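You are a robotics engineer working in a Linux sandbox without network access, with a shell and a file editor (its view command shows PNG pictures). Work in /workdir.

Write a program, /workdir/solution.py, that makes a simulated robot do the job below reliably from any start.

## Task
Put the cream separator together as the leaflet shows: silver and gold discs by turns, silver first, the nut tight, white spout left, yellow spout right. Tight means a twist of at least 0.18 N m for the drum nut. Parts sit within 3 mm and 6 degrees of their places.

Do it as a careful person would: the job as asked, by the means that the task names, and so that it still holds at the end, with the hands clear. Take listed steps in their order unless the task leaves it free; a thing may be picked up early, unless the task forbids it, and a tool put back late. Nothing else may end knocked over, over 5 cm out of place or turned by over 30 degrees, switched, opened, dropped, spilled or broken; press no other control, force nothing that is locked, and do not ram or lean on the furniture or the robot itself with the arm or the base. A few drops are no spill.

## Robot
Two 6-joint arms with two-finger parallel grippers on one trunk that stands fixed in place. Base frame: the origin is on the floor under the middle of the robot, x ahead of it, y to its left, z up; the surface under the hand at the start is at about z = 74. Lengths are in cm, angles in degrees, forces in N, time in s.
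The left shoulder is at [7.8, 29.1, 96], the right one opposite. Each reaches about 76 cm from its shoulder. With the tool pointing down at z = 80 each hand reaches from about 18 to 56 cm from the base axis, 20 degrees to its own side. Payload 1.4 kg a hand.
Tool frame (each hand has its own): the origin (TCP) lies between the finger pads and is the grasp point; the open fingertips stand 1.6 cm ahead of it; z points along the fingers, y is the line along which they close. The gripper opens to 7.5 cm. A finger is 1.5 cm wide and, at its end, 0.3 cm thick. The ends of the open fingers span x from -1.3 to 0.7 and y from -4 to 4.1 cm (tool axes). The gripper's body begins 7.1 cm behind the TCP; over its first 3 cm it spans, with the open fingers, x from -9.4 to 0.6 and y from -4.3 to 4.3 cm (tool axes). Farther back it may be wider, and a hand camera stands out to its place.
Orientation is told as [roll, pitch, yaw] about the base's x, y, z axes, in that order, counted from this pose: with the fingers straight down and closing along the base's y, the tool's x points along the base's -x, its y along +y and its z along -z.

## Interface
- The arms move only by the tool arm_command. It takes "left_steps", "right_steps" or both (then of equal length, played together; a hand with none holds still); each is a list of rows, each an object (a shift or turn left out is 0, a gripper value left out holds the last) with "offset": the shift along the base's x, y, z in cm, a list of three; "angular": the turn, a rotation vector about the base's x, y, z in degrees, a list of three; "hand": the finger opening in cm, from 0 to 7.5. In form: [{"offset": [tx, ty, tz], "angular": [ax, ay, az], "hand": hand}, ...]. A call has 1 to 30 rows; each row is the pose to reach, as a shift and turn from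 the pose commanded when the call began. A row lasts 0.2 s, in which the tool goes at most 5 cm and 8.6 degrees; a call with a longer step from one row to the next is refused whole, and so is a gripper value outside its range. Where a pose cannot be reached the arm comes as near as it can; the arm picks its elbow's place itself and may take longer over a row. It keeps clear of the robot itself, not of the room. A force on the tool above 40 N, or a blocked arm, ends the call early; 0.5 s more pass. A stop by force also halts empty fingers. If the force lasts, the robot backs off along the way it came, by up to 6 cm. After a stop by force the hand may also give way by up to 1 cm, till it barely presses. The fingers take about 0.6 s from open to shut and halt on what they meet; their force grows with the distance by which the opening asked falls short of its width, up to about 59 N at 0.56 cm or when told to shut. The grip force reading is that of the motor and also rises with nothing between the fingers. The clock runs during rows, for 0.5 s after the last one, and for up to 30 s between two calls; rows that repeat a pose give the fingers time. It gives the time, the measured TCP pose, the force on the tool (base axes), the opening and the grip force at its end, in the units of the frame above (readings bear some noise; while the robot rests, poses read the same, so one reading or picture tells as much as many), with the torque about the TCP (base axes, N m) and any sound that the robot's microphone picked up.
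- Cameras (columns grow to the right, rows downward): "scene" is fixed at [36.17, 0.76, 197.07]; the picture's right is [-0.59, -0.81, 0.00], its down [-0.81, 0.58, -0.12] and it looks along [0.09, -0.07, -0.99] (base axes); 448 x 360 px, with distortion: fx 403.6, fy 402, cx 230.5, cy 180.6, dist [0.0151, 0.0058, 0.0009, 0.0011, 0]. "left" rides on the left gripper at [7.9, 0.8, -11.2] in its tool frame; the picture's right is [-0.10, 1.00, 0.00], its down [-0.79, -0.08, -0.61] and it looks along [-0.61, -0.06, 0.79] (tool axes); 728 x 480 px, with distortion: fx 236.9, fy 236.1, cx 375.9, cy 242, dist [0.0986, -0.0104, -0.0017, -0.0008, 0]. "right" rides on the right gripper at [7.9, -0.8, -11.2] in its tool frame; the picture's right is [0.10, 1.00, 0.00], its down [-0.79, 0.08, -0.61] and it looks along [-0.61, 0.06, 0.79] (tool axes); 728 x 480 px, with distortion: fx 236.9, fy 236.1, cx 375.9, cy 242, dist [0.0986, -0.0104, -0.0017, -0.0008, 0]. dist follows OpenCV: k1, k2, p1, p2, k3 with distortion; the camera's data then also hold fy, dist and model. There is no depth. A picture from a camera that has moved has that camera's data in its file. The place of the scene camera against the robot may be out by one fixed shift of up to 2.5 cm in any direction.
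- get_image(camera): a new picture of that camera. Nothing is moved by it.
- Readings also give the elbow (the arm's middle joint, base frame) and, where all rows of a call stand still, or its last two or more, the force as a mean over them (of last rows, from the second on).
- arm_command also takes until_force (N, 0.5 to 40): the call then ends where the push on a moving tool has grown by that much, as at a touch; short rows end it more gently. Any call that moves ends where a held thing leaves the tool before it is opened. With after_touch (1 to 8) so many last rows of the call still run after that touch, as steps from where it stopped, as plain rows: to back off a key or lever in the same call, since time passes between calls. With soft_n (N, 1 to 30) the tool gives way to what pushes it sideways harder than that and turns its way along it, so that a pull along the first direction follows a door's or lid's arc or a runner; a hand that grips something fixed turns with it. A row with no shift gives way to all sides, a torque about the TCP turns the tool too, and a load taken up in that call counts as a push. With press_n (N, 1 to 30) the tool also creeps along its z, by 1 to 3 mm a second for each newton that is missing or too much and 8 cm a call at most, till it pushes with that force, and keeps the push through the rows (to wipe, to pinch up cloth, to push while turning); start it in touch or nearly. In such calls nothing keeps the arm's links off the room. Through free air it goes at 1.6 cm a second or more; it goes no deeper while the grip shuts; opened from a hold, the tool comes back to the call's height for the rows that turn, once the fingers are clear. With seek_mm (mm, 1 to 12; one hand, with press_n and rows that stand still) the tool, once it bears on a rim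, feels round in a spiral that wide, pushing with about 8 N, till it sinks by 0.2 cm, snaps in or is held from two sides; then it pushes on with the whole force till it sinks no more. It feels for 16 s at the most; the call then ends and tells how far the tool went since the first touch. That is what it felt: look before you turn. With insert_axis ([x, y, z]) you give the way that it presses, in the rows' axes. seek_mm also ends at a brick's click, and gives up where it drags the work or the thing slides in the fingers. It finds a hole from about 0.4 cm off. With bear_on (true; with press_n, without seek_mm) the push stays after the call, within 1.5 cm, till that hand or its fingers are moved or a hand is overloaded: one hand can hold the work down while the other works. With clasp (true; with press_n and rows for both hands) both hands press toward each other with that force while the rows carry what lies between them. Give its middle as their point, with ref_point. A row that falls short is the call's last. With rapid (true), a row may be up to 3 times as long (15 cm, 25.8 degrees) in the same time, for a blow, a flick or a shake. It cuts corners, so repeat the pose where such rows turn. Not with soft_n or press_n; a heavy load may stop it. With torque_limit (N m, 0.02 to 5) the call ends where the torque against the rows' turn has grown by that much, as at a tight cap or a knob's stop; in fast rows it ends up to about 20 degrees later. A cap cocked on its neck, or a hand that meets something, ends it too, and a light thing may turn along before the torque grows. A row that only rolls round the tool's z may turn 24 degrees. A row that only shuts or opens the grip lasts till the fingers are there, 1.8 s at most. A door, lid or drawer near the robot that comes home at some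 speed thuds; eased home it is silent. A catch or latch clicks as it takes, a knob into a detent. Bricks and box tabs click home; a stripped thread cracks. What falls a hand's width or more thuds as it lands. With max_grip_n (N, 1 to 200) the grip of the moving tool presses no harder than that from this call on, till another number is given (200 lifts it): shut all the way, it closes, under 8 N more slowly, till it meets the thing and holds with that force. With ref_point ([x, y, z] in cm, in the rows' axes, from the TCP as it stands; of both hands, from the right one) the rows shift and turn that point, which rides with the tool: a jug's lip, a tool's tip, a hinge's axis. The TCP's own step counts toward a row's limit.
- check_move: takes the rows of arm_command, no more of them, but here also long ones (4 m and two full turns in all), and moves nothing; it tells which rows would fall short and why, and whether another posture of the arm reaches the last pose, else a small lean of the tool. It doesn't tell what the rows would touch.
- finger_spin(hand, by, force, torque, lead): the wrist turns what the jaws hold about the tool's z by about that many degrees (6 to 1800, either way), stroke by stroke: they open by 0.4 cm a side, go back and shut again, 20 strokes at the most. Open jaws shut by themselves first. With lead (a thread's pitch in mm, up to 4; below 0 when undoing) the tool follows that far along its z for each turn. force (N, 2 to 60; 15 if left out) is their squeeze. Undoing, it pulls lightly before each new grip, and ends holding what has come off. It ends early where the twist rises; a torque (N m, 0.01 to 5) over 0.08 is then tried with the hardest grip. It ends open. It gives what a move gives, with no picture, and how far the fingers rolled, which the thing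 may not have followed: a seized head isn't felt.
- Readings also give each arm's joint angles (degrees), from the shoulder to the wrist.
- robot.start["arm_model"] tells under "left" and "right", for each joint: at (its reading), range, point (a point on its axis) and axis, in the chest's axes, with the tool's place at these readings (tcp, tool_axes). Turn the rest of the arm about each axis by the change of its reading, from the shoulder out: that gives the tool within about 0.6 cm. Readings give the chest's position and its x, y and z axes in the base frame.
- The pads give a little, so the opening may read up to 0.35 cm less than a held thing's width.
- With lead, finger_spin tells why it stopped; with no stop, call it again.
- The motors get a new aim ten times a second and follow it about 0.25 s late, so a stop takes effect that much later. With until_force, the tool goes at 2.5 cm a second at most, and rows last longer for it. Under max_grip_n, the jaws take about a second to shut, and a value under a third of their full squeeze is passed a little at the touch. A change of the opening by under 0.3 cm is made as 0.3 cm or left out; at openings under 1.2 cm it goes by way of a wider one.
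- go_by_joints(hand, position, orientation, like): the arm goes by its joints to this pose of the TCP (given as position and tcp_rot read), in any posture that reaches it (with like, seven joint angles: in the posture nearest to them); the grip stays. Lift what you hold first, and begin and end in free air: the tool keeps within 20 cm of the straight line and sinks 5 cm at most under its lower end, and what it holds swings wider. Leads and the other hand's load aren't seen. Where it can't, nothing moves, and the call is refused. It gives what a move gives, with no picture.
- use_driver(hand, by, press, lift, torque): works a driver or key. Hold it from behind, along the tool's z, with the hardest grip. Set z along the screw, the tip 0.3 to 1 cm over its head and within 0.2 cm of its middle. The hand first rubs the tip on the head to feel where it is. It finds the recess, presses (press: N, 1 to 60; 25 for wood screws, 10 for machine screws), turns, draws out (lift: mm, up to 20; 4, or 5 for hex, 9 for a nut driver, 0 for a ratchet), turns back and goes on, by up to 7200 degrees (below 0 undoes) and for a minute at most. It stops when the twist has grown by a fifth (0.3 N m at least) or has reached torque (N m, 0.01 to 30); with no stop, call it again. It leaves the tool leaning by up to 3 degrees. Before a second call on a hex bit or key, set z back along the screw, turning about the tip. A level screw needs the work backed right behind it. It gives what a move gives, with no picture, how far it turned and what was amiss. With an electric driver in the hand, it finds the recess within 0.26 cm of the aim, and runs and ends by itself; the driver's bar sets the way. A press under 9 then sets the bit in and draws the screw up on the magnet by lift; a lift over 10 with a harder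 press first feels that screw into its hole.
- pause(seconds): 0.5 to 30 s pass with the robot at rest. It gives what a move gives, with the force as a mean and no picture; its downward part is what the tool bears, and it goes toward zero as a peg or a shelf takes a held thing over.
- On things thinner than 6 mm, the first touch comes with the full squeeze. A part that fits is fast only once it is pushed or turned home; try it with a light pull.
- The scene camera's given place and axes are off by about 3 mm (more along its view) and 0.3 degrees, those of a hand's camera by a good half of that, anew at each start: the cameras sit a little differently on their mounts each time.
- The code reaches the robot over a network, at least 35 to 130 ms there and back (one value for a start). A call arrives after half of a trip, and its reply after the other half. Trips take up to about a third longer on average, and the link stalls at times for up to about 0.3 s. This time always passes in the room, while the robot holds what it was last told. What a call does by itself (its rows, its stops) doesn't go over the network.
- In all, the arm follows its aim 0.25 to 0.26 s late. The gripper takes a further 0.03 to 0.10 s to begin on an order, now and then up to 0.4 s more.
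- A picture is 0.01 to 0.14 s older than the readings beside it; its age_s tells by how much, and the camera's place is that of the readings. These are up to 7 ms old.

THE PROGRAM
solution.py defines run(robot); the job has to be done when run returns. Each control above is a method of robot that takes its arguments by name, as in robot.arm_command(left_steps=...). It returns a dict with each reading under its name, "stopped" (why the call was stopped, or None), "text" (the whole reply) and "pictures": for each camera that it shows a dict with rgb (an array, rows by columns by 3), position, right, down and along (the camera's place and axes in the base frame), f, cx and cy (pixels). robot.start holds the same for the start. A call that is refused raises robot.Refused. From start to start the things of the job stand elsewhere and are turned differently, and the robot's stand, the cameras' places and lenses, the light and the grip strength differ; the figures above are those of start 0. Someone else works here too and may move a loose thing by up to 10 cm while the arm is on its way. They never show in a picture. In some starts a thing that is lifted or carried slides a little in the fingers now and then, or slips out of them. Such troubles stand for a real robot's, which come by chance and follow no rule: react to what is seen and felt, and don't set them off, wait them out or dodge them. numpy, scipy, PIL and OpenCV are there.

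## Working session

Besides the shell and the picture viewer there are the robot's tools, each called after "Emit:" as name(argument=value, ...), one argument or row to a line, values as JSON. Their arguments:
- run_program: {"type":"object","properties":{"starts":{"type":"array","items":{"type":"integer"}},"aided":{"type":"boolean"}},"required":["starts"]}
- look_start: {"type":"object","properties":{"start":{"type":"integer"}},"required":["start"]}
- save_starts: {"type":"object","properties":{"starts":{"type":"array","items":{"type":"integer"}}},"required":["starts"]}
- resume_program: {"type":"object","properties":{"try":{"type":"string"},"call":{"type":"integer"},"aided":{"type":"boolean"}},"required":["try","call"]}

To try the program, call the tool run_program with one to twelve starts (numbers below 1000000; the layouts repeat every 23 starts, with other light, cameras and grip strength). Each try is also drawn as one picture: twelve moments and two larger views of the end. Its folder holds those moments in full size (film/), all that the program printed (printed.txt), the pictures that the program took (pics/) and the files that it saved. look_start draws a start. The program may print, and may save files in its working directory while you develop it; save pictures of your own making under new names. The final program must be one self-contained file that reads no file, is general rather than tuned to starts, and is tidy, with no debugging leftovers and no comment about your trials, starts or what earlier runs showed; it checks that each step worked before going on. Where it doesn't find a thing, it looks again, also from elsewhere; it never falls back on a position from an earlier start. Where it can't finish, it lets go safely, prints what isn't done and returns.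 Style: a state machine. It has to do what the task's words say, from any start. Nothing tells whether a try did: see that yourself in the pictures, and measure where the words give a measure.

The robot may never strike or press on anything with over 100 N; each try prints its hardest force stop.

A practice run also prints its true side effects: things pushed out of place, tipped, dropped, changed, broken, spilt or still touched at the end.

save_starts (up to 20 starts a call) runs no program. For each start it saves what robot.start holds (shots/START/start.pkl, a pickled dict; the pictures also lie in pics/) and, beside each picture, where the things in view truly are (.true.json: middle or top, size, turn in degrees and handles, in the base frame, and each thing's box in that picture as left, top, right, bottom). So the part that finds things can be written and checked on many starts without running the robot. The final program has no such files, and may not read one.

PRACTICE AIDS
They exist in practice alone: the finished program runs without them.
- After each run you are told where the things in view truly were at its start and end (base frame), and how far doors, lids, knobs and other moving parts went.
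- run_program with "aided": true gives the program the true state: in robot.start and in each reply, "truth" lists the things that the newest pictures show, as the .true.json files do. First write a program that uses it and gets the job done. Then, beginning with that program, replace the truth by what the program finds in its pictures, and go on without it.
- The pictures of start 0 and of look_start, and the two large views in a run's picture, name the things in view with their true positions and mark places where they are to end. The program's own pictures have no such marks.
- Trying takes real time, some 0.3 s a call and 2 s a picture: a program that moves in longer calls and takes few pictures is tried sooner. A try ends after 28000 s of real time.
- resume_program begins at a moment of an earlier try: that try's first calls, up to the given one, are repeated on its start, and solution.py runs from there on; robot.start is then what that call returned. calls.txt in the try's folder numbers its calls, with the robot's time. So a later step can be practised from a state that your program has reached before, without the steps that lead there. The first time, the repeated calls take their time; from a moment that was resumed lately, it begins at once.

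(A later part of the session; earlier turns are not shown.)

```bash
cd /workdir && cat src/30_arm.py src/50_plan.py
```

```text
# ---------------------------------------------------------------- the arms

STIFFNESS = np.degrees([5, 5, 5, 0.5, 0.27, 0.17])    # N m per radian
PLAY = np.radians([0.03, 0.27, 0.14, 0.6, 0.5, 0.55])    # how far friction keeps each joint behind its command
MARGINS = np.radians([[5, 5], [5, 5], [44, 5], [3, 3], [12, 12], [4, 4]])
BORNE = np.array([[10], [8], [5], [8]]) * (np.arange(6) <= [[1], [2], [3], [5]])    # N of each link that each joint bears
DRIFT = np.radians(1.0)     # how far a joint's error can follow the posture in one row
FINGER_LINES = [[(0.49, 4.12, 1.53), (0.54, 4.53, -1.02), (0.54, 5.69, -3.82)],
                [(-0.56, 3.81, 1.63), (-2.17, 3.89, 0.24), (-3.76, 4.06, -1.12)]]
FINGERS = Shape([(0, 0, 0), (0.01, 0, 0), (0, 0.01, 0)], lines=[
    (np.multiply(a, (1, side, 1)), np.multiply(b, (1, side, 1)), 1.0)
    for line in FINGER_LINES for a, b in zip(line, line[1:]) for side in (-1, 1)])
# Balls (x, z, radius) that make up a finger, and (x, y, z, radius) for the rest of the hand, in tool axes.
FINGER_BALLS = np.array([(0.55, 1.45, .15), (-0.3, 1.45, .15), (0.5, 0.5, .25), (-1.3, 0.5, .25), (0.3, -0.7, .4), (-1.3, -0.7, .4),
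                         (-2.7, -0.8, .4), (0, -2.2, .65), (-2, -2.2, .65), (-4.1, -2.3, .65), (-0.3, -4, 1), (-2.4, -4, 1),
                         (-4.5, -4, 1), (-6.6, -4.3, 1), (-0.5, -6, 1.2), (-3, -6, 1.2), (-5.6, -6, 1.2), (-8.4, -5.4, 1.2)])
HAND_BALLS = np.array([(x, y, -8.6, 1.7) for x in (-1, -4.4, -7.8) for y in (-3.3, 0, 3.3)]
                      + [(-4.4, 0, -12, 3.3), (-4.4, 0, -16.7, 3.6), (1.5, 0, -12.2, 0.9), (4, 0, -12.2, 0.9),
                         (6.2, 0, -12.2, 1.1), (8.6, 0, -12.1, 2.3)])


def placed(balls, pose):
    return np.c_[pose(balls[:, :3]), balls[:, 3]]


def jacobian(tool, points, axes):
    """The tool's shift and turn per turn of each joint."""
    return np.vstack([np.cross(axes, tool.p - points).T, axes.T])


def turn_between(a, b, axis):
    """The angle about an axis from one vector to another."""
    return np.arctan2(axis @ cross(a, b), a @ b - (a @ axis) * (b @ axis))


class Arm:
    """One arm: its kinematics, how the true hand differs from the readings, and its motions."""

    def __init__(self, robot, hand):
        self.robot, self.hand = robot, hand
        self.side = 1 if hand == "left" else -1
        start, model = robot.start, robot.start["arm_model"][hand]
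        chest = Pose(start["chest position"], squared_up(start["chest axes"]))
        used = [i for i, (low, high) in enumerate(model["range"]) if high > low]
        self.home = np.radians(model["at"])[used]
        self.limits = np.radians(model["range"])[used] + MARGINS * [1, -1]
        self.points = chest(np.array(model["point"])[used])
        self.axes = unit(np.array(model["axis"])[used]) @ chest.R.T
        self.home_tool = chest * Pose(model["tcp"], squared_up(model["tool_axes"]))
        self.wrist = self.points[5] + self.axes[5] * ((self.points[4] - self.points[5]) @ self.axes[5])
        self.offsets, self.flex, self.shift = np.zeros(6), np.zeros(6), np.zeros(3)
        self.q = self.sent = self.joints(self.read_pose(start))
        self.adrift = False     # whether the commanded pose is in doubt
        self.opening, self.force, self.torque = start[hand + "_grip_width"], np.zeros(3), np.zeros(3)
        self.lens = View(start["pictures"][hand], hand, 7.5)
        self.mount = self.read_pose(start).inverse() * self.lens.pose
        self.lens.pose = Pose()
        self.load = self.hold = None    # the thing in the hand, and its pose in tool axes

    # ---- kinematics

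    def chain(self, q):
        """The tool's pose, and each joint's point and axis, at some joint angles."""
        moved, points, axes = Pose(), [], []
        for point, axis, angle in zip(self.points, self.axes, q - self.home):
            points.append(moved(point))
            axes.append(moved.R @ axis)
            R = turn(axis * angle)
            moved = moved * Pose(point - R @ point, R)
        return moved * self.home_tool, np.array(points), np.array(axes)

    def joints(self, pose):
        """The joint angles that give a tool pose, or None beyond the arm's length."""
        (p1, p2, p3, p4, _, _), (a1, a2, _, _, a5, a6) = self.points, self.axes
        motion = pose * self.home_tool.inverse()
        d1 = turn_between(self.wrist - p1, motion(self.wrist) - p1, a1)
        back = turn(-a1 * d1)
        R = back @ motion.R
        sense = np.sign(a2 @ cross(a5, a6))
        d5 = np.arcsin(np.clip(sense * a2 @ R @ a6, -1, 1)) - np.arcsin(sense * a2 @ a6)
        pitch = turn_between(turn(a5 * d5) @ a6, R @ a6, a2)
        d6 = turn_between(a5, (turn(a2 * pitch) @ turn(a5 * d5)).T @ R @ a5, a6)
        reach = back @ (motion(self.wrist) - p1) + p1 - turn(a2 * pitch) @ (self.wrist - p4) - p2
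        upper, fore = p3 - p2, p4 - p3
        bend = (reach @ reach - upper @ upper - fore @ fore) / (2 * np.sqrt((upper @ upper) * (fore @ fore)))
        if abs(bend) > 1:
            return None
        bent = turn_between(upper, fore, a2)
        d3 = np.sign(bent) * np.arccos(bend) - bent
        d2 = turn_between(upper + turn(a2 * d3) @ fore, reach, a2)
        return wrap(self.home + [d1, d2, d3, pitch - d2 - d3, d5, d6], 2 * np.pi)

    @staticmethod
    def weight_torques(tool, points, axes):
        """About how hard the arm's own weight turns each joint (N m)."""
        centres = np.array([(points[1] + points[2]) / 2, (points[2] + points[3]) / 2, points[4], tool((-4.4, 0, -9))])
        levers = centres[:, None] - points
        return (BORNE * (levers[..., 0] * axes[:, 1] - levers[..., 1] * axes[:, 0])).sum(0) / 100

    def errors(self, q):
        """How far the joints truly are from some readings: by their zeros, their flex and a shift of the tool."""
        chain = self.chain(q)
        return self.offsets + self.flex * self.weight_torques(*chain) + np.linalg.solve(jacobian(*chain), np.r_[self.shift, 0, 0, 0])

    def true_chain(self, q):
        return self.chain(q + self.errors(q))

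    def pose_at(self, q):
        return self.true_chain(q)[0]

    @property
    def pose(self):
        return self.pose_at(self.q)

    def solve(self, pose, slack=0.0):
        """The readings at which the tool truly has a pose, or None if it can't get there."""
        true = q = self.joints(pose)
        for _ in range(8):
            if true is None or self.room(q) < -20:
                return None
            q, last = true - self.errors(np.clip(q, *(self.limits + [-0.05, 0.05]).T)), q
            if abs(q - last).max() < 0.002:
                break
        return q if self.room(q) > -slack else None

    def room(self, q):
        """Degrees to the nearest joint limit."""
        return np.degrees(min((q - self.limits[:, 0]).min(), (self.limits[:, 1] - q).min()))

    def outward(self, point):
        return heading(np.asarray(point) - self.points[0])

    def balls(self, q, opening=None, loaded=True):
        """Centres and radii of balls that cover the fingers, the hand, the forearm and the load."""
        tool, points, _ = self.true_chain(q)
        x, z, r = FINGER_BALLS.T
        half = (self.opening if opening is None else opening) / 2
        hand = [np.c_[x, side * (half + r), z, r] for side in (-1, 1)] + [HAND_BALLS + [0, 0, 0, 0.5]]
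        if loaded and self.load:
            hand.append(placed(self.load.shape.balls, self.hold))
        links = np.vstack([np.linspace(points[2], points[3], 5), points[4]])
        return np.vstack([placed(np.vstack(hand), tool), np.c_[links, np.full(6, 4.0)]])

    # ---- motion

    def read_pose(self, reply):
        R = Rotation.from_euler("xyz", reply[self.hand + "_tcp_rot"], degrees=True).as_matrix()
        return Pose(reply[self.hand + "_position"], R @ TOOL_DOWN)

    def read(self, reply):
        """Takes in a reply. Returns why its call ended short, or None."""
        self.q = self.joints(self.read_pose(reply))
        self.opening = reply[self.hand + "_grip_width"]
        self.force, self.torque = np.array(reply[self.hand + "_ft_force"]), np.array(reply[self.hand + "_torque"])
        stopped = reply.get("stopped") or next((key for key in reply if "out of reach" in key), None)
        if stopped:
            self.sent, self.adrift = self.q, True
        return stopped

    def take_up(self):
        """In free air: gives the pose outright, so that it is known again from where the rows count."""
        pose = self.chain(self.q)[0]
        angles = Rotation.from_matrix(pose.R @ TOOL_DOWN).as_euler("xyz", degrees=True)
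        self.sent, self.adrift = self.q, False
        self.read(self.robot.go_by_joints(hand=self.hand, position=pose.p.tolist(), orientation=angles.tolist(),
                                          like=np.insert(np.degrees(self.q), 2, 0).tolist()))

    def send(self, path, opening=None, hold=0, **options):
        """Plays a path of commanded joint angles. Returns why it was stopped, or None."""
        path = list(path) + [path[-1]] * hold
        for first in range(0, len(path), 30):
            origin, rows = self.chain(self.sent)[0], []
            for q in path[first:first + 30]:
                pose = self.chain(q)[0]
                rows.append({"offset": (pose.p - origin.p).tolist(), "angular": np.degrees(turn_vector(pose.R @ origin.R.T)).tolist()})
                if opening is not None:
                    rows[-1]["hand"] = float(opening)
            reply = self.robot.arm_command(**{self.hand + "_steps": rows}, **options)
            self.sent = path[first:first + 30][-1]
            if stopped := self.read(reply):
                return stopped
        return None

    def steps(self, a, b, stride):
        """Joint angles from a (left out) to b, so close that the tool goes a stride (cm) at most in each step."""
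        samples = np.linspace(a, b, 2 + int(abs(b - a).max() / 0.15))
        poses, drift = [self.chain(q)[0] for q in samples], abs(np.diff([self.errors(q) for q in samples], axis=0)).max()
        longest = max(max(np.linalg.norm(p.p - o.p), np.degrees(np.linalg.norm(turn_vector(p.R @ o.R.T))) / 2)
                      for p, o in zip(poses, poses[1:]))
        return list(np.linspace(a, b, int(np.ceil((len(poses) - 1) * max(longest / stride, drift / DRIFT) + 1e-6)) + 1)[1:])

    def follow(self, goals, stride=3.0, pull=np.zeros(6), **options):
        """Goes through some readings. The commands lead by each joint's friction, and by its give under the load and
        under a pull (N and N cm)."""
        path, at = [self.sent], self.q
        for goal in goals:
            tool, points, axes = self.chain(goal)
            torques = pull @ jacobian(tool, points, axes)
            if self.load:
                torques += np.cross(axes, (tool * self.hold)(self.load.shape.middle) - points)[:, 2] * WEIGHTS.get(self.load.kind, 0)
            lead = PLAY * np.clip((goal - at) / np.radians(0.15), -1, 1) + torques / 100 / STIFFNESS
            for q in self.steps(at, goal, stride):
                path += self.steps(path[-1], q + lead, 4.0)
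            at = goal
        return self.send(path[1:], **options)

    def line(self, pose, start=None):
        """Readings along the straight way to a pose."""
        start = start or self.pose
        size = max(np.linalg.norm(pose.p - start.p) / 2.5, np.degrees(np.linalg.norm(turn_vector(pose.R @ start.R.T))) / 8)
        goals = [self.solve(start.toward(pose, share), 2.5) for share in np.linspace(0, 1, int(size) + 2)[1:]]
        if any(q is None for q in goals):
            raise NoWay(f"the {self.hand} arm can't reach {np.round(pose.p, 1)}")
        return goals

    def glide(self, pose, stride=1.0, **options):
        return self.follow(self.line(pose), stride, **options)

    def move(self, pose, stride=1.0, **options):
        """Goes straight to a pose, where nothing ought to stop it."""
        stopped = self.glide(pose, stride, **options)
        if stopped:
            raise Trouble(f"the {self.hand} arm was stopped: {stopped}")

    def settle(self, pose, tolerance=0.15, point=(0, 0, 0)):
        """Goes to a pose in free air, and again until a point in tool axes has got there."""
        for _ in range(3):
            self.move(pose, hold=1)
            if np.linalg.norm((self.pose(point) - pose(point)) * [1, 1, 0.5]) < tolerance:
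                return

    def seek(self):
        """Presses down and feels round for a hole. Returns how far the tool sank after it first touched."""
        reply = self.robot.arm_command(**{self.hand + "_steps": [{}, {}]}, press_n=6, seek_mm=5, insert_axis=[0, 0, -1])
        self.read(reply)
        self.sent, self.adrift = self.q, True
        return -reply.get(f"the {self.hand} tool went since the first touch", (0, 0, 0))[2]

    def holds(self):
        """Whether the fingers are still as far apart as the load keeps them."""
        return self.load is not None and self.opening > max(0.1, 0.3 * PINCHES[self.load.kind].width)

    def grip(self, opening, force=200):
        self.send([self.sent], opening, hold=1, max_grip_n=force)

    def look(self):
        """A picture, with the camera placed as well as the arm knows it."""
        view = View(self.robot.get_image(camera=self.hand)["pictures"][self.hand], self.hand, self.opening)
        view.arm, view.q, view.pose = self, self.q, self.pose * self.mount
        return view

    def find_fingers(self, views):
        """Sets the camera's place on the hand from the open fingers in some pictures."""
        blend = copy.copy(views[0])
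        blend.tone = np.percentile([np.minimum(v.tone, 0.6) for v in views], 70, axis=0).astype(np.float32)
        blend.free, blend.pose = np.ones_like(blend.free), self.mount
        fit = Fit(blend, [(FINGERS, Pose())], Pose(), spread(0.25, 0.25, 0.05, 0.05), turned=True, blurs=(4, 3, 2, 1.3, 1, 1))
        if fit.match > 0.5:
            self.mount = fit.pose.inverse() * self.mount
        return fit


# ---------------------------------------------------------------- planning grips, ways and viewpoints

BACK_OFF = 6.0      # how far behind a grip the hand stops to look
LIFT = 2.8          # how far a part is lifted straight up
HOVER = 0.8         # how far over the stack a part is lined up
SLACK = 0.12        # how far over its seat a part with play is let go, so that the hand doesn't push it aside
TILTS = range(0, 71, 5)


def gap(balls, bodies, floor=TRAY):
    """The least distance from some balls to the floor, the robot's trunk and shoulders, and some bodies; exact up to 4 cm."""
    x, y, z, r = balls.T
    trunk = np.hypot(np.maximum(x - 17.2, 0), np.maximum(z - 85.7, 0))
    shoulder = np.hypot(np.maximum(np.hypot(x - 6, abs(y) - 30) - 6, 0), np.maximum(z - 101, 0))
    least = (np.minimum(np.minimum(trunk, shoulder), z - floor) - r).min()
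    for shape, pose in bodies:
        near = balls[np.linalg.norm(balls[:, :3] - pose(shape.middle), axis=1) - balls[:, 3] < shape.extent + 4]
        if len(near):
            least = min(least, (shape.distance(pose.inverse()(near[:, :3])) - near[:, 3]).min())
    return least


def backed(tool, distance):
    return tool.shifted(-distance * tool.axis)


def grip_pose(pinch, azimuth, tilt, side):
    """The tool's pose in a part's frame, leaning toward an azimuth, with the wedge of each finger centred on the pinch."""
    t, depth = np.radians(tilt), pinch.level - pinch.tip
    corner = np.array([1.6 * np.sin(t) - 0.55 * np.cos(t), 0, -1.6 * np.cos(t) - 0.55 * np.sin(t)])
    ahead = (1.1 * np.cos(t) - depth * np.tan(t) + (depth - 1.1 * np.sin(t)) * np.tan(np.radians(42) - t)) / 2
    return Pose(R=spin(azimuth)) * Pose([-ahead, side * pinch.offset, pinch.tip] - corner, tool_axes(0, tilt))


def ease(arm, tools, opening, bodies, floor=TRAY, load=None):
    """How comfortably the arm takes some tool poses: (the least gap, a score), or None if it can't."""
    readings = []
    for tool in tools:
        readings.append(arm.solve(tool))
        if readings[-1] is None:
            return None
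    balls = np.vstack([arm.balls(q, opening, False) for q in readings])
    least = gap(balls, bodies, floor)
    room = min(arm.room(q) for q in readings)
    twist = max(abs(np.degrees(q[4]) - 90) + 0.3 * abs(np.degrees(q[5])) for q in readings)
    return least, 4 * min(least, 0.8) + 0.15 * min(room, 10) - 0.02 * twist


def plan_setting(arm, step, hold, axis, bodies):
    """The best turn about the stack's axis for setting a part down that is held so: (score, turn), or None."""
    pinch, options = PINCHES[step.kind], []
    period = SHAPES[step.kind].period
    turns = np.arange(0, 360, 10) if step.turn is None else step.turn + np.arange(0, 360, period)
    for angle in turns:
        tools = [axis * Pose(UP * (step.entry + HOVER), spin(angle)) * hold.inverse(),
                 axis * Pose(UP * (step.seat + step.drop), spin(angle - step.twist)) * hold.inverse()]
        found = ease(arm, tools + [backed(tools[1], 3)], pinch.width + 1.0, bodies, min(TRAY, axis.p[2]))
        if found and found[0] > 0:
            options.append((found[1], angle))
    return max(options, default=None)


def plan_grip(arm, thing, step, axis, others):
    """The best grip with which a part can be both taken and set down, as the tool's pose in the part's frame, or None."""
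    pinch, bodies, options = PINCHES[thing.kind], others + [thing.body], []
    floor = min(TRAY, thing.pose.p[2] - 0.3 * angle_between(UP, thing.pose.axis))
    for tilt, side in itertools.product(TILTS, (-1, 1) if pinch.offset else (1,)):
        takes = []
        for lean in range(-80, 81, 10):
            grip = grip_pose(pinch, arm.outward(thing.pose.p) + lean - thing.pose.yaw, tilt, side)
            tool = thing.pose * grip
            found = ease(arm, [tool.shifted(LIFT * UP), tool, backed(tool, BACK_OFF / 2), backed(tool, BACK_OFF)], pinch.opening, bodies, floor)
            if found and found[0] > 0.05:
                takes.append((found[1] - abs(tilt - 15) / 40, grip))
        takes.sort(key=lambda take: -take[0])
        for score, grip in takes[:1 if step.turn is None else None]:
            setting = plan_setting(arm, step, grip.inverse(), axis, others)
            if setting:
                options.append((score + setting[0], grip))
    return max(options, key=lambda option: option[0], default=(0, None))[1]


def plan_turning(arms, axis, bodies):
    """The best stroke for screwing the nut down: (arm, tilt, the azimuths from first to last), or None."""
    pinch, options = PINCHES["nut"], []
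    for arm, tilt in itertools.product(arms, range(0, 41, 4)):
        def clear(azimuth):
            tools = [axis * Pose(UP * height) * grip_pose(pinch, azimuth, tilt, 1) for height in (NUT_SEAT, NUT_SEAT + 3.5)]
            found = ease(arm, tools, pinch.opening, bodies)
            return bool(found) and found[0] > 0

        for free, azimuths in itertools.groupby(arm.outward(axis.p) - axis.yaw + np.arange(100, -101, -10), clear):
            azimuths = list(azimuths)
            spare = max(len(azimuths) - 13, 0) // 2
            if free and len(azimuths) > 3:
                options.append((10 * min(len(azimuths), 13) - 2.5 * tilt, arm, tilt, azimuths[spare:spare + 13]))
    return max(options, key=lambda option: option[0])[1:] if options else None


def detours():
    """Changes of the joints after the start and before the goal of a way: the shoulder raised, then at random."""
    for first, last in sorted(itertools.product(range(0, 41, 8), repeat=2), key=lambda pair: sum(pair) + max(pair)):
        yield np.radians([[0, -first, 0, 0, 0, 0], [0, -last, 0, 0, 0, 0]])
    chance = np.random.default_rng(0).normal([0, -20, 0, 0, 0, 0], [15, 15, 25, 25, 8, 8], (150, 2, 6))
    yield from np.radians(chance * np.linspace(0.4, 1.3, 150)[:, None, None])


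def plan_way(arm, goal, bodies):
    """Readings that lead to a goal clear of some bodies."""
    ends = np.array([arm.q, goal])
    gaps = [gap(arm.balls(q), bodies) for q in ends]
    low, high = np.minimum(arm.limits[:, 0], ends), np.maximum(arm.limits[:, 1], ends)
    best = (-np.inf, None)
    for detour in detours():
        corners = [arm.q, *np.clip(ends + detour, low, high), goal]
        path = [q for a, b in zip(corners, corners[1:]) for q in arm.steps(a, b, 2.0)]
        spare = np.inf
        for i, q in enumerate(path):
            wanted = min(2.5, gaps[0] - 0.3 + 0.35 * i, gaps[1] - 0.3 + 0.35 * (len(path) - 1 - i))
            spare = min(spare, gap(arm.balls(q), bodies) - wanted)
            if spare < min(best[0], 0):
                break
        if spare > best[0]:
            best = spare, [b for a, b in zip(corners, corners[1:]) if abs(b - a).max() > 0] or [goal]
        if spare >= 0:
            break
    if best[0] < -1.2:
        raise NoWay(f"no clear way for the {arm.hand} arm")
    return best[1]


def plan_vantage(arm, points, bodies, distance=22.0, swing=0.0, rise=40.0):
    """Readings at which the hand's camera sees some points, from about a given way round and up."""
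    middle = np.mean(points, 0)
    grid = np.array(list(itertools.product(range(-45, 46, 15), range(10, 71, 10), (1, 1.2, 1.45), range(-45, 46, 15), range(0, 51, 10))))
    bearing, pitch, far, pan, tilt = grid.T
    a, b = np.radians(arm.outward(middle) + bearing), np.radians(pitch)
    eyes = middle - (far * distance)[:, None] * np.c_[np.cos(a) * np.cos(b), np.sin(a) * np.cos(b), -np.sin(b)]
    axes = Rotation.from_euler("yz", np.c_[-tilt, np.degrees(a) + pan], degrees=True).as_matrix() @ TOOL_DOWN
    pixels = arm.lens.project((points - eyes[:, None]) @ axes @ arm.mount.R)
    score = 8 * arm.lens.sees(pixels).mean(1) - (abs(bearing - swing) + abs(pitch - rise) + 0.4 * abs(pan)) / 30 - 2 * far
    score -= np.linalg.norm(pixels.clip(0, arm.lens.size).mean(1) - [arm.lens.centre[0], 130], axis=1) / 400
    for i in np.argsort(-score)[:2500]:
        q = arm.solve(Pose(eyes[i] - axes[i] @ arm.mount.p, axes[i]))
        if q is not None and gap(arm.balls(q), bodies) > 3:
            return q
    raise NoWay(f"the {arm.hand} hand finds no place to look from")


class Floor:
    """Where the stand can be: its flange on the bare table, and its crank clear of the parts."""

    ORIGIN, CELL, SIZE = np.array([15.0, -40.0]), 0.5, (140, 150)
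    CRANK = np.array([(8.6, 0), (8.6, -3), (8.6, -6.3), (11, -6.3), (13.6, -6.3)])
    PIVOT = 5.6         # a sideways pull at the rim turns the stand about a point this far beyond its axis

    def __init__(self, views, stand):
        self.cells = np.dstack([*(self.ORIGIN[:, None, None] + self.CELL * np.indices(self.SIZE)), np.full(self.SIZE, TABLE + 0.4)])
        tones, back = [], stand.pose.inverse()
        for view in views:
            pixels = view.project(self.cells)
            seen = view.sees(pixels) & (unit(view.pose.p - self.cells)[..., 2] > 0.5)
            seen[seen] = ~stand.shape.hides(back(view.pose.p), back(self.cells[seen]))
            tones.append(np.ma.array(view.lookup(view.tone, pixels)[..., 0], mask=~seen))
        tone = np.ma.median(np.ma.stack(tones), 0).filled(0)
        away = np.linalg.norm(self.cells - stand.pose.p, axis=2)
        taken = (tone < 0.7 * np.percentile(tone[(away > 8.5) & (away < 13)], 60)) & (away > 8.6)
        taken = cv2.morphologyEx(taken.astype(np.uint8), cv2.MORPH_OPEN, np.ones((4, 4), np.uint8), anchor=(-1, -1))
        self.bare = cv2.distanceTransform(1 - taken, cv2.DIST_L2, 5) * self.CELL - stand.shape.radius
        self.bare[self.cells[..., 0] > max(stand.pose.p[0], 52) + 2] = 0
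        demerit = np.hypot(self.cells[..., 0] - 25, self.cells[..., 1] + 9) + 0.8 * np.clip(4 - self.bare, 0, 4)
        self.goal = self.cells.reshape(-1, 3)[np.argmin(demerit + 99 * ((self.bare < 1.2) | (self.cells[..., 0] < 34)))][:2]

    def at(self, image, places):
        return View.lookup(image.astype(np.float32), ((places - self.ORIGIN) / self.CELL)[..., ::-1])

    def room(self, places, yaws):
        """How much the stand has to spare at some places and turns."""
        c, s = np.cos(np.radians(yaws))[..., None], np.sin(np.radians(yaws))[..., None]
        crank = places[..., None, :] + np.stack([c * self.CRANK[:, 0] - s * self.CRANK[:, 1], s * self.CRANK[:, 0] + c * self.CRANK[:, 1]], -1)
        return np.minimum(self.at(self.bare, places) - 0.8, self.at(self.clear, crank).min(-1) - 2.3)

    def chart(self, bodies):
        """Works out how much swinging leads to the goal from each place and turn, going round some bodies."""
        self.clear = np.min([shape.distance(pose.inverse()(self.cells + 5.6 * UP)) for shape, pose in bodies], 0)
        i, j, k = np.indices((36, 41, 36))
        toll = np.where(self.room(self.goal + np.stack([i - 4, j - 20], -1), 10.0 * k) > 0, 1.0, 6.0)
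        self.far = np.full(toll.shape, 999.0)
        self.far[4, 20, 0] = 0
        for _ in range(60):
            for move in itertools.product((-1, 0, 1), repeat=3):
                shift, twist = np.hypot(*move[:2]), 1.2 * abs(move[2])
                self.far = np.minimum(self.far, np.roll(self.far, move, (0, 1, 2)) + toll * (max(shift, twist) + 0.35 * min(shift, twist)))

    def cost(self, places, yaws):
        return map_coordinates(self.far, [*(places - self.goal + (4, 20)).T, yaws / 10], order=1, mode="grid-wrap")

    def strokes(self, pose):
        """Swings by the rim, best first: the azimuth of the grip, and the stand's poses on the way.

        A straight pull at the rim would tip the stand, so each swing draws it only a little toward the grip."""
        turns = np.r_[-52:-12:4, -12:13:1.5, 16:53:4]
        azimuth, angle, draw = (g.ravel() for g in np.meshgrid(np.arange(0, 360, 10), turns, np.linspace(0, 0.05, 3), indexing="ij"))
        swept = angle[:, None] * np.linspace(0, 1, 13)
        moves = (draw * abs(angle) + 1j * self.PIVOT * np.radians(angle))[:, None] / 12 * np.exp(1j * np.radians(azimuth[:, None] + swept))
        moves[:, 1:], moves[:, 0] = (moves[:, 1:] + moves[:, :-1]) / 2, 0
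        places, yaws = pose.p[:2] + np.dstack([moves.real, moves.imag]).cumsum(1), pose.yaw + swept
        room = self.room(places[:, ::2], yaws[:, ::2])
        cost = self.cost(places[:, -1], yaws[:, -1]) + 999 * (room.min(1) < np.minimum(room[:, 0], 0) - 0.05)
        for i in np.argsort(cost)[:np.sum(cost < self.cost(places[:1, 0], yaws[:1, 0])[0] - 0.1)]:
            yield azimuth[i], [Pose([*p, pose.p[2]], spin(yaw)) for p, yaw in zip(places[i], yaws[i])]


def plan_stroke(arms, floor, stand, bodies):
    """The best pull that an arm can make: (arm, grip in the stand's frame, the stand's poses), or None."""
    pinch = PINCHES["stand"]
    for azimuth, poses in floor.strokes(stand.pose):
        options = []
        for arm, side in itertools.product(arms, (-1, 1)):
            lean = azimuth - 90 * side
            if abs(wrap(lean - arm.outward(stand.pose.p))) > 80:
                continue
            for tilt in range(5, 46, 8):
                grip = grip_pose(pinch, lean - stand.pose.yaw, tilt, side)
                tools = [poses[-1] * grip, poses[0] * grip, poses[6] * grip] + [backed(p * grip, BACK_OFF) for p in (poses[0], poses[-1])]
                found = ease(arm, tools, pinch.opening, bodies)
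                if found and found[0] > 1.5 and min(arm.room(arm.solve(tool)) for tool in tools[:3]) > 4:
                    if ease(arm, tools[1:2], pinch.opening, [stand.body])[0] > -0.05:
                        options.append((found[1] - tilt / 15, arm, grip))
        if options:
            return *max(options, key=lambda option: option[0])[1:], poses
    return None
```

```bash
cd /workdir && sed -n 1,340p src/60_job.py
```

```text
# ---------------------------------------------------------------- the job

# Where each hand first looks from: the TCP, and the tool's lean, its swing from straight outward and its roll.
SURVEY = {
    "left": [((33, 20, 100), 5, 0, 0), ((29, 40, 99), 0, 0, 0), ((38, 42, 96), 10, 0, 50), ((48, 40, 96), 25, 0, 0),
             ((52, 26, 93), 30, 0, -35), ((42, 26, 93), 5, 0, -60), ((50, 14, 94), 30, 0, 25), ((38, 2, 98), 20, 0, 0),
             ((42, -4, 97), 40, 15, -25)],
    "right": [((32, -24, 100), 5, 0, 0), ((33, -46, 98), 5, 0, 0), ((44, -52, 96), 25, 0, -45), ((54, -48, 96), 35, 0, 0),
              ((58, -32, 92), 35, 0, 35), ((46, -30, 94), 10, 0, 60), ((50, -14, 96), 30, 0, -25), ((38, -8, 100), 15, 0, 0),
              ((42, 0, 97), 40, -15, 25)],
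}
PATIENCE = 8        # how many troubles one step may bring before the job is given up


def aside(kind):
    """The step of setting a part down on a free place."""
    return Step(kind, 0, LIFT)


def proud(shape, pose, seat):
    """How far the highest side of a part's base stands over its seat."""
    return pose.p[2] - seat + min(shape.radius, 5.5) * np.hypot(*pose.axis[:2])


class Job:
    """The state machine. Each state is a method that returns the next one."""

    def __init__(self, robot):
        self.robot = robot
        self.arms = self.left, self.right = Arm(robot, "left"), Arm(robot, "right")
        self.arm = None             # the arm that is out; the other one is parked
        self.loose = []             # the parts on the table
        self.stack = []             # the stand and the parts on it
        self.holders = []           # the pegs that the parts came on
        self.spots = []             # flat places where parts have stood
        self.lost = []              # parts that are no longer where they were
        self.floor = None           # where the stand can be
        self.strokes = 0            # how often the stand was pulled
        self.plan = None            # the arm, the part and the grip of the next pick
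        self.step = None            # where the part is to go, over ...
        self.axis = None            # ... this pose of the stand or of a spot,
        self.turn = 0               # ... turned by so much
        self.misses = 0             # how often the part in the hand has missed its seat
        self.trim = np.zeros(3)     # how far beside the axis the hand aims
        self.twists = []            # the wrist's torque after each stroke in which the nut turned freely
        self.tight = False
        self.troubles = Counter()   # by the height of the stack
        self.state = self.survey

    def run(self):
        while self.state:
            try:
                self.state = self.state()
            except (Trouble, self.robot.Refused) as trouble:
                print(f"{self.state.__name__}: {trouble}")
                self.troubles[len(self.stack)] += 1
                self.state = self.recover if self.troubles[len(self.stack)] < PATIENCE + 6 else self.report

    # ---- getting about

    @property
    def stand(self):
        return self.stack[0]

    def things(self, *without):
        return [t for t in self.loose + self.stack if t not in without]

    def bodies(self, *without):
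        return [t.body for t in self.things(*without)] + self.holders

    def travel(self, arm, goal, hold=2):
        """Takes an arm to some readings; the other one makes room first."""
        if goal is None:
            raise NoWay(f"the {arm.hand} arm can't reach its goal")
        if self.arm not in (arm, None):
            self.park(self.arm)
        self.arm = arm
        if arm.adrift:
            arm.take_up()
        stopped = arm.follow(plan_way(arm, goal, self.bodies()), 2.2 if arm.load else 3.0, hold=hold)
        if stopped:
            raise Trouble(f"the {arm.hand} arm was stopped on its way: {stopped}")

    def park(self, arm):
        self.arm = arm
        self.travel(arm, arm.joints(Pose((28, 44 * arm.side, 103), tool_axes(32 * arm.side, 10))), 0)
        self.arm = None

    def withdraw(self, arm):
        """Draws the open fingers back from what they held, the clearest way that the arm can go."""
        tool, bodies, options = arm.pose, self.bodies(), []
        inward = -level(arm.outward(tool.p))
        for way in (-tool.axis, UP, unit(UP + inward), unit(UP + 2 * inward)):
            goals = [arm.solve(tool.shifted(far * way), 2.5) for far in (1.5, 3, 5)]
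            if all(q is not None for q in goals):
                options.append((min(0.2, *(gap(arm.balls(q), bodies) for q in goals)) - 0.01 * len(options), way))
        if options:
            arm.move(tool.shifted(5 * max(options, key=lambda option: option[0])[1]), 1.2, hold=2)

    # ---- looking

    def view_of(self, arm, thing, **how):
        """A picture of a thing from a good place."""
        points = thing.pose(thing.shape.landmarks)
        self.travel(arm, plan_vantage(arm, points, self.bodies(), 13 + 1.3 * thing.shape.extent, **how), 3)
        return arm.look()

    def overview(self, arm):
        """Pictures of an arm's side of the table."""
        for place, tilt, swing, roll in SURVEY[arm.hand]:
            goal = arm.solve(Pose(place, tool_axes(arm.outward(place) + swing, tilt, roll)))
            if goal is not None and gap(arm.balls(goal), self.bodies()) > 3:
                with suppress(NoWay):
                    self.travel(arm, goal, 3)
                    yield arm.look()

    def nearest_arm(self, thing):
        return min(self.arms, key=lambda arm: np.linalg.norm(thing.pose.p - arm.points[0]))

    def measure(self, arm, thing, doubt, reach):
        """Measures a thing's place and turn anew from two sides. Returns from how many it showed."""
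        fits = []
        for swing in (-35, 35):
            with suppress(NoWay):
                fit = refit(self.view_of(arm, thing, swing=swing, rise=35), thing, self.things(), doubt, reach)
                fits += [fit] if fit else []
        if not fits:
            return 0
        thing.pose = fuse(fits)
        if thing.shape.lines:
            find_turn([(fit.view, Pose(fit.pose.p, thing.pose.R)) for fit in fits], thing, self.things())
            thing.pose = fuse([Fit(fit.view, [(thing.shape, Pose())], Pose(fit.pose.p, thing.pose.R), spread(0.3, 0.2, 0.3, 3),
                                   fit.hiders, True) for fit in fits])
        return len(fits)

    def lose(self, thing, why):
        """Notes that a thing has to be looked for."""
        self.loose = [t for t in self.loose if t is not thing]
        self.stack = [t for t in self.stack if t is not thing]
        self.lost.append(thing)
        return Trouble(f"the {thing.kind} {why}")

    def sight_load(self, view):
        """Measures how the part sits in the hand."""
        arm, thing = view.arm, view.arm.load
        thing.pose = arm.pose * arm.hold
        fit = arm.holds() and refit_held(view, thing, self.stack)
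        if not fit:
            raise Trouble(f"the {thing.kind} doesn't show in the hand")
        hold = arm.pose.inverse() * fit.pose
        note('  in hand', hold.p - arm.hold.p, np.degrees(turn_vector(hold.R @ arm.hold.R.T)), 'm %.2f w %.0f o %.2f' % (fit.match, fit.weight, arm.opening), level=1)
        thing.pose, arm.hold = fit.pose, hold

    def sight_stack(self, view, kinds, hiders=(), reach=0.0):
        """Where the stand is by the look of some parts of the stack, or None. The stack's parts are shifted there."""
        back = self.stand.pose.inverse()
        seen = [t for t in self.stack if t.kind in kinds]
        hiders = [t.body for t in self.stack if t not in seen] + list(hiders)
        guesses = [self.stand.pose]
        for thing in seen if reach else ():
            others = hiders + [t.body for t in seen if t is not thing]
            guesses.append(self.stand.pose.shifted(align(view, *thing.body, reach, 0.5, others)[0].p - thing.pose.p))
        fit = max((Fit(view, [(t.shape, back * t.pose) for t in seen], guess, spread(0.5, 0.2, 0.3), hiders) for guess in guesses),
                  key=lambda f: f.match)
        note('  stack', fit.pose.p - self.stand.pose.p, 'lean %.1f m %.2f w %.0f' % (angle_between(UP, fit.pose.axis), fit.match, fit.weight), np.sqrt(np.diag(fit.doubt))[:3], level=1)
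        if fit.match < 0.4:
            return None
        middle = seen[-1].pose(seen[-1].shape.middle)
        for thing in self.stack:
            thing.pose = thing.pose.shifted(((fit.pose * back)(middle) - middle) * [1, 1, 0])
        return fit.pose

    def sight_top(self, view, step):
        """The fit of the stack's newest part in a picture, and its pose from the stand."""
        thing = self.stack[-1]
        axis = self.sight_stack(view, step.bases) or self.stand.pose
        guess, hiders = axis * self.stand.pose.inverse() * thing.pose, [t.body for t in self.stack[:-1]]
        fit = best_fit(view, thing.shape, turned_about(thing.shape, guess), spread(0.1, 0.4, 2, 4), hiders)
        if fit.match < 0.6:
            askew = best_fit(view, thing.shape, [guess], spread(0.5, 0.8, 8, 4), hiders, WIDE_BLURS)
            fit = askew if askew.match > fit.match + 0.08 else fit
        return fit, axis.inverse() * fit.pose

    # ---- states: finding the parts

    def survey(self):
        """Looks over the table, finds the parts and calibrates the arms on them."""
        views = []
        self.park(self.right)
        for arm in self.arms:
            if arm.opening < 7.3:
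                arm.grip(7.5)
            views += self.overview(arm)
            arm.find_fingers([view for view in views if view.arm is arm])
        things = work_out(self.arms, views)
        for thing in things:
            thing.sightings = []
        self.stack = [t for t in things if t.kind == "stand"]
        self.loose = [t for t in things if t.kind != "stand"]
        if not self.stack:
            raise Trouble("the stand wasn't found")
        self.holders = [(HOLDERS[t.kind], Pose([*t.pose.p[:2], REST[t.kind]])) for t in self.loose if t.kind in HOLDERS]
        self.spots = [Pose(t.pose.p) for t in things if t.kind not in HOLDERS and t.shape.radius > 2.8 and t.pose.axis[2] > 0.999]
        self.floor = Floor(views, self.stand)
        note('found', len(things), [(t.kind, t.pose.p.round(1).tolist(), round(angle_between(UP, t.pose.axis))) for t in things], level=1)
        return self.choose

    def search(self):
        """Looks for a part that is missing: round where it last was, then all over the table."""
        thing = self.lost.pop(0)
        for view in itertools.chain(self.views_round(thing), *map(self.overview, self.arms)):
            sightings = detect(view, thing.kind, self.things(), rests=resting_poses(thing.kind))
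            for found in gather(sightings, self.things(), 2.0):
                self.loose.append(found)
                found.sightings = []
                if self.measure(self.nearest_arm(found), found, spread(0.8, 0.8, 4), 1.0) == 2:
                    note('refound', found.kind, found.pose.p, found.pose.axis, 'from', thing.pose.p)
                    if found.kind == "stand":
                        self.stack = [self.loose.pop()]
                    return self.choose
                self.loose.pop()
        raise Trouble(f"the {thing.kind} wasn't found")

    def views_round(self, thing):
        """Pictures of the table round the place where a thing last was."""
        if thing.pose.p.any():
            arm = self.nearest_arm(thing)
            points = np.array([(*(thing.pose.p + 11 * level(a))[:2], TRAY) for a in range(0, 360, 30)])
            for swing in (0, -40, 40):
                with suppress(NoWay):
                    self.travel(arm, plan_vantage(arm, points, self.bodies(), 27, swing, 55), 3)
                    yield arm.look()

    def choose(self):
        """Decides what comes next, and how the part is to be gripped."""
        if self.troubles[len(self.stack)] >= PATIENCE or len(self.stack) > len(STEPS):
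            return self.finish
        if self.lost:
            return self.search
        if not self.stack:
            return self.survey
        if self.floor:
            return self.move_stand
        if self.stack[-1].kind == "nut" and not self.tight:
            return self.reach_nut
        step = STEPS[len(self.stack) - 1]
        parts = [t for t in self.loose if t.kind == step.kind]
        if not parts:
            self.lost.append(Thing(step.kind, Pose()))
            return self.search
        if any(self.plan_shift(*shut_in) for shut_in in self.shut_in_by(step)):
            return self.pick
        self.step, self.axis = step, self.stand.pose
        self.plan = self.plan_pick(parts, step, self.axis, self.bodies)
        if self.plan or any(self.plan_shift(thing, step, []) for thing in parts):
            return self.pick
        raise self.lose(parts[0], "can't be gripped where it was seen")

    def plan_pick(self, parts, step, axis, bodies_without):
        """The arm, the part and the grip with which to do a step, or None."""
        for arm, thing in sorted(itertools.product(self.arms, parts), key=lambda p: np.linalg.norm(p[1].pose.p - p[0].points[0])):
            grip = plan_grip(arm, thing, step, axis, bodies_without(thing))
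            if grip:
                return arm, thing, grip
        return None

    def shut_in_by(self, step):
        """The parts near the stand that no hand could take after a step, each with its step and the bodies to come."""
        for later in STEPS[len(self.stack):] if SHAPES[step.kind].radius > 5 else ():
            coming = [(SHAPES[s.kind], self.stand.pose * Pose(UP * s.seat, spin(s.turn or 0)))
                      for s in STEPS[len(self.stack) - 1:STEPS.index(later)] if s.kind != "float"]
            for thing in [t for t in self.loose if t.kind == later.kind and np.linalg.norm(t.pose.p - self.stand.pose.p) < 30]:
                gone = [t for t in self.loose if t.kind in [s.kind for s in STEPS[:STEPS.index(later)]]]
                if not self.plan_pick([thing], later, self.stand.pose, lambda t: self.bodies(t, *gone) + coming):
                    yield thing, later, coming

    def free_spots(self, thing):
        """The flat places where a part could stand well clear of the others, nearest first."""
        spots = [spot for spot in self.spots if gap(placed(thing.shape.balls, spot.shifted(UP)), self.bodies(thing), 0) > 1.0]
        return sorted(spots, key=lambda spot: np.linalg.norm(spot.p - thing.pose.p))

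    def plan_shift(self, thing, step, coming):
        """Plans to move a part to a spot from which it can be taken for its step. Returns whether there is one."""
        for spot in self.free_spots(thing) if thing.kind not in HOLDERS else ():
            if self.plan_pick([Thing(thing.kind, spot)], step, self.stand.pose, lambda _: self.bodies(thing) + coming):
                self.step, self.axis = aside(thing.kind), spot
                self.plan = self.plan_pick([thing], self.step, spot, self.bodies)
                if self.plan:
                    return True
        return False

    # ---- states: bringing the stand within reach

    def move_stand(self):
        """Pulls the stand by its rim toward the place that both hands reach, with the crank at the back."""
        stand, pinch, stroke = self.stand, PINCHES["stand"], None
        stand.pose = Pose(stand.pose.p, spin(stand.pose.yaw))
        self.strokes += 1
        there = np.linalg.norm(stand.pose.p[:2] - self.floor.goal) < 1.2 + 0.2 * self.strokes
        if not (there and abs(stand.pose.yaw) < 2 + 0.1 * self.strokes) and self.strokes < 16:
            self.floor.chart(self.bodies(stand))
            stroke = plan_stroke(self.arms, self.floor, stand, self.bodies(stand))
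        if not stroke:
            note('stand at', stand.pose.p, stand.pose.yaw, 'goal', self.floor.goal, 'strokes', self.strokes - 1)
            self.floor = None
            return self.choose
        arm, grip, poses = stroke
        note('stroke', arm.hand, stand.pose.p, stand.pose.yaw, '->', poses[-1].p, poses[-1].yaw, 'tilt', angle_between(-UP, grip.axis), level=1)
        self.reach_for(arm, stand, grip)
        arm.grip(0, pinch.force)
        self.drag(arm, poses)
        arm.grip(pinch.opening)
        self.withdraw(arm)
        if not self.measure(arm, stand, spread(1.5, 0.2, 0.5), 3.0):
            raise self.lose(stand, "isn't where it was pulled to")
        note('stand', stand.pose.p, stand.pose.yaw, level=1)
        return self.move_stand

    def drag(self, arm, poses):
        """Draws the pinched stand through some poses. The pull grows with the lag; it lifts a little and holds the stand upright."""
        hold, pull, lift = poses[0].inverse() * arm.pose, np.zeros(3), 6.0
        swing = wrap(poses[-1].yaw - poses[0].yaw)
        stride = int(np.clip(1.2 / np.linalg.norm((poses[1] * hold).p - (poses[0] * hold).p), 1, 4))
        tools = [pose * hold for pose in poses[::stride]]
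        tools[-1] = poses[-1] * Pose(R=spin(np.sign(swing) * max(3.5 - abs(swing) / 12, 0))) * hold
        for i in range(1, len(tools) + 3):
            last = min(i, len(tools) - 1)
            force = pull + 8 * unit(tools[last].p - tools[last - 1].p)
            if arm.follow(arm.line(tools[last])[-1:], 1.0, np.r_[force + lift * UP, cross(-3 * UP, force)]):
                break
            miss = (tools[last].p - arm.pose.p) * [1, 1, 0]
            note('  miss', tools[last].p - arm.pose.p, np.degrees(turn_vector(tools[last].R @ arm.pose.R.T)), 'F', arm.force, force, lift, arm.opening, level=1)
            moved = arm.pose * hold.inverse()
            upright = Pose(poses[0].p, spin(moved.yaw))
            self.stand.pose = upright.shifted((arm.pose.p - (upright * hold).p + 6 * (UP - moved.axis)) * [1, 1, 0])
            if i >= len(tools) - 1 and np.linalg.norm(miss) < 0.5:
                break
            pull += 3 * miss
```

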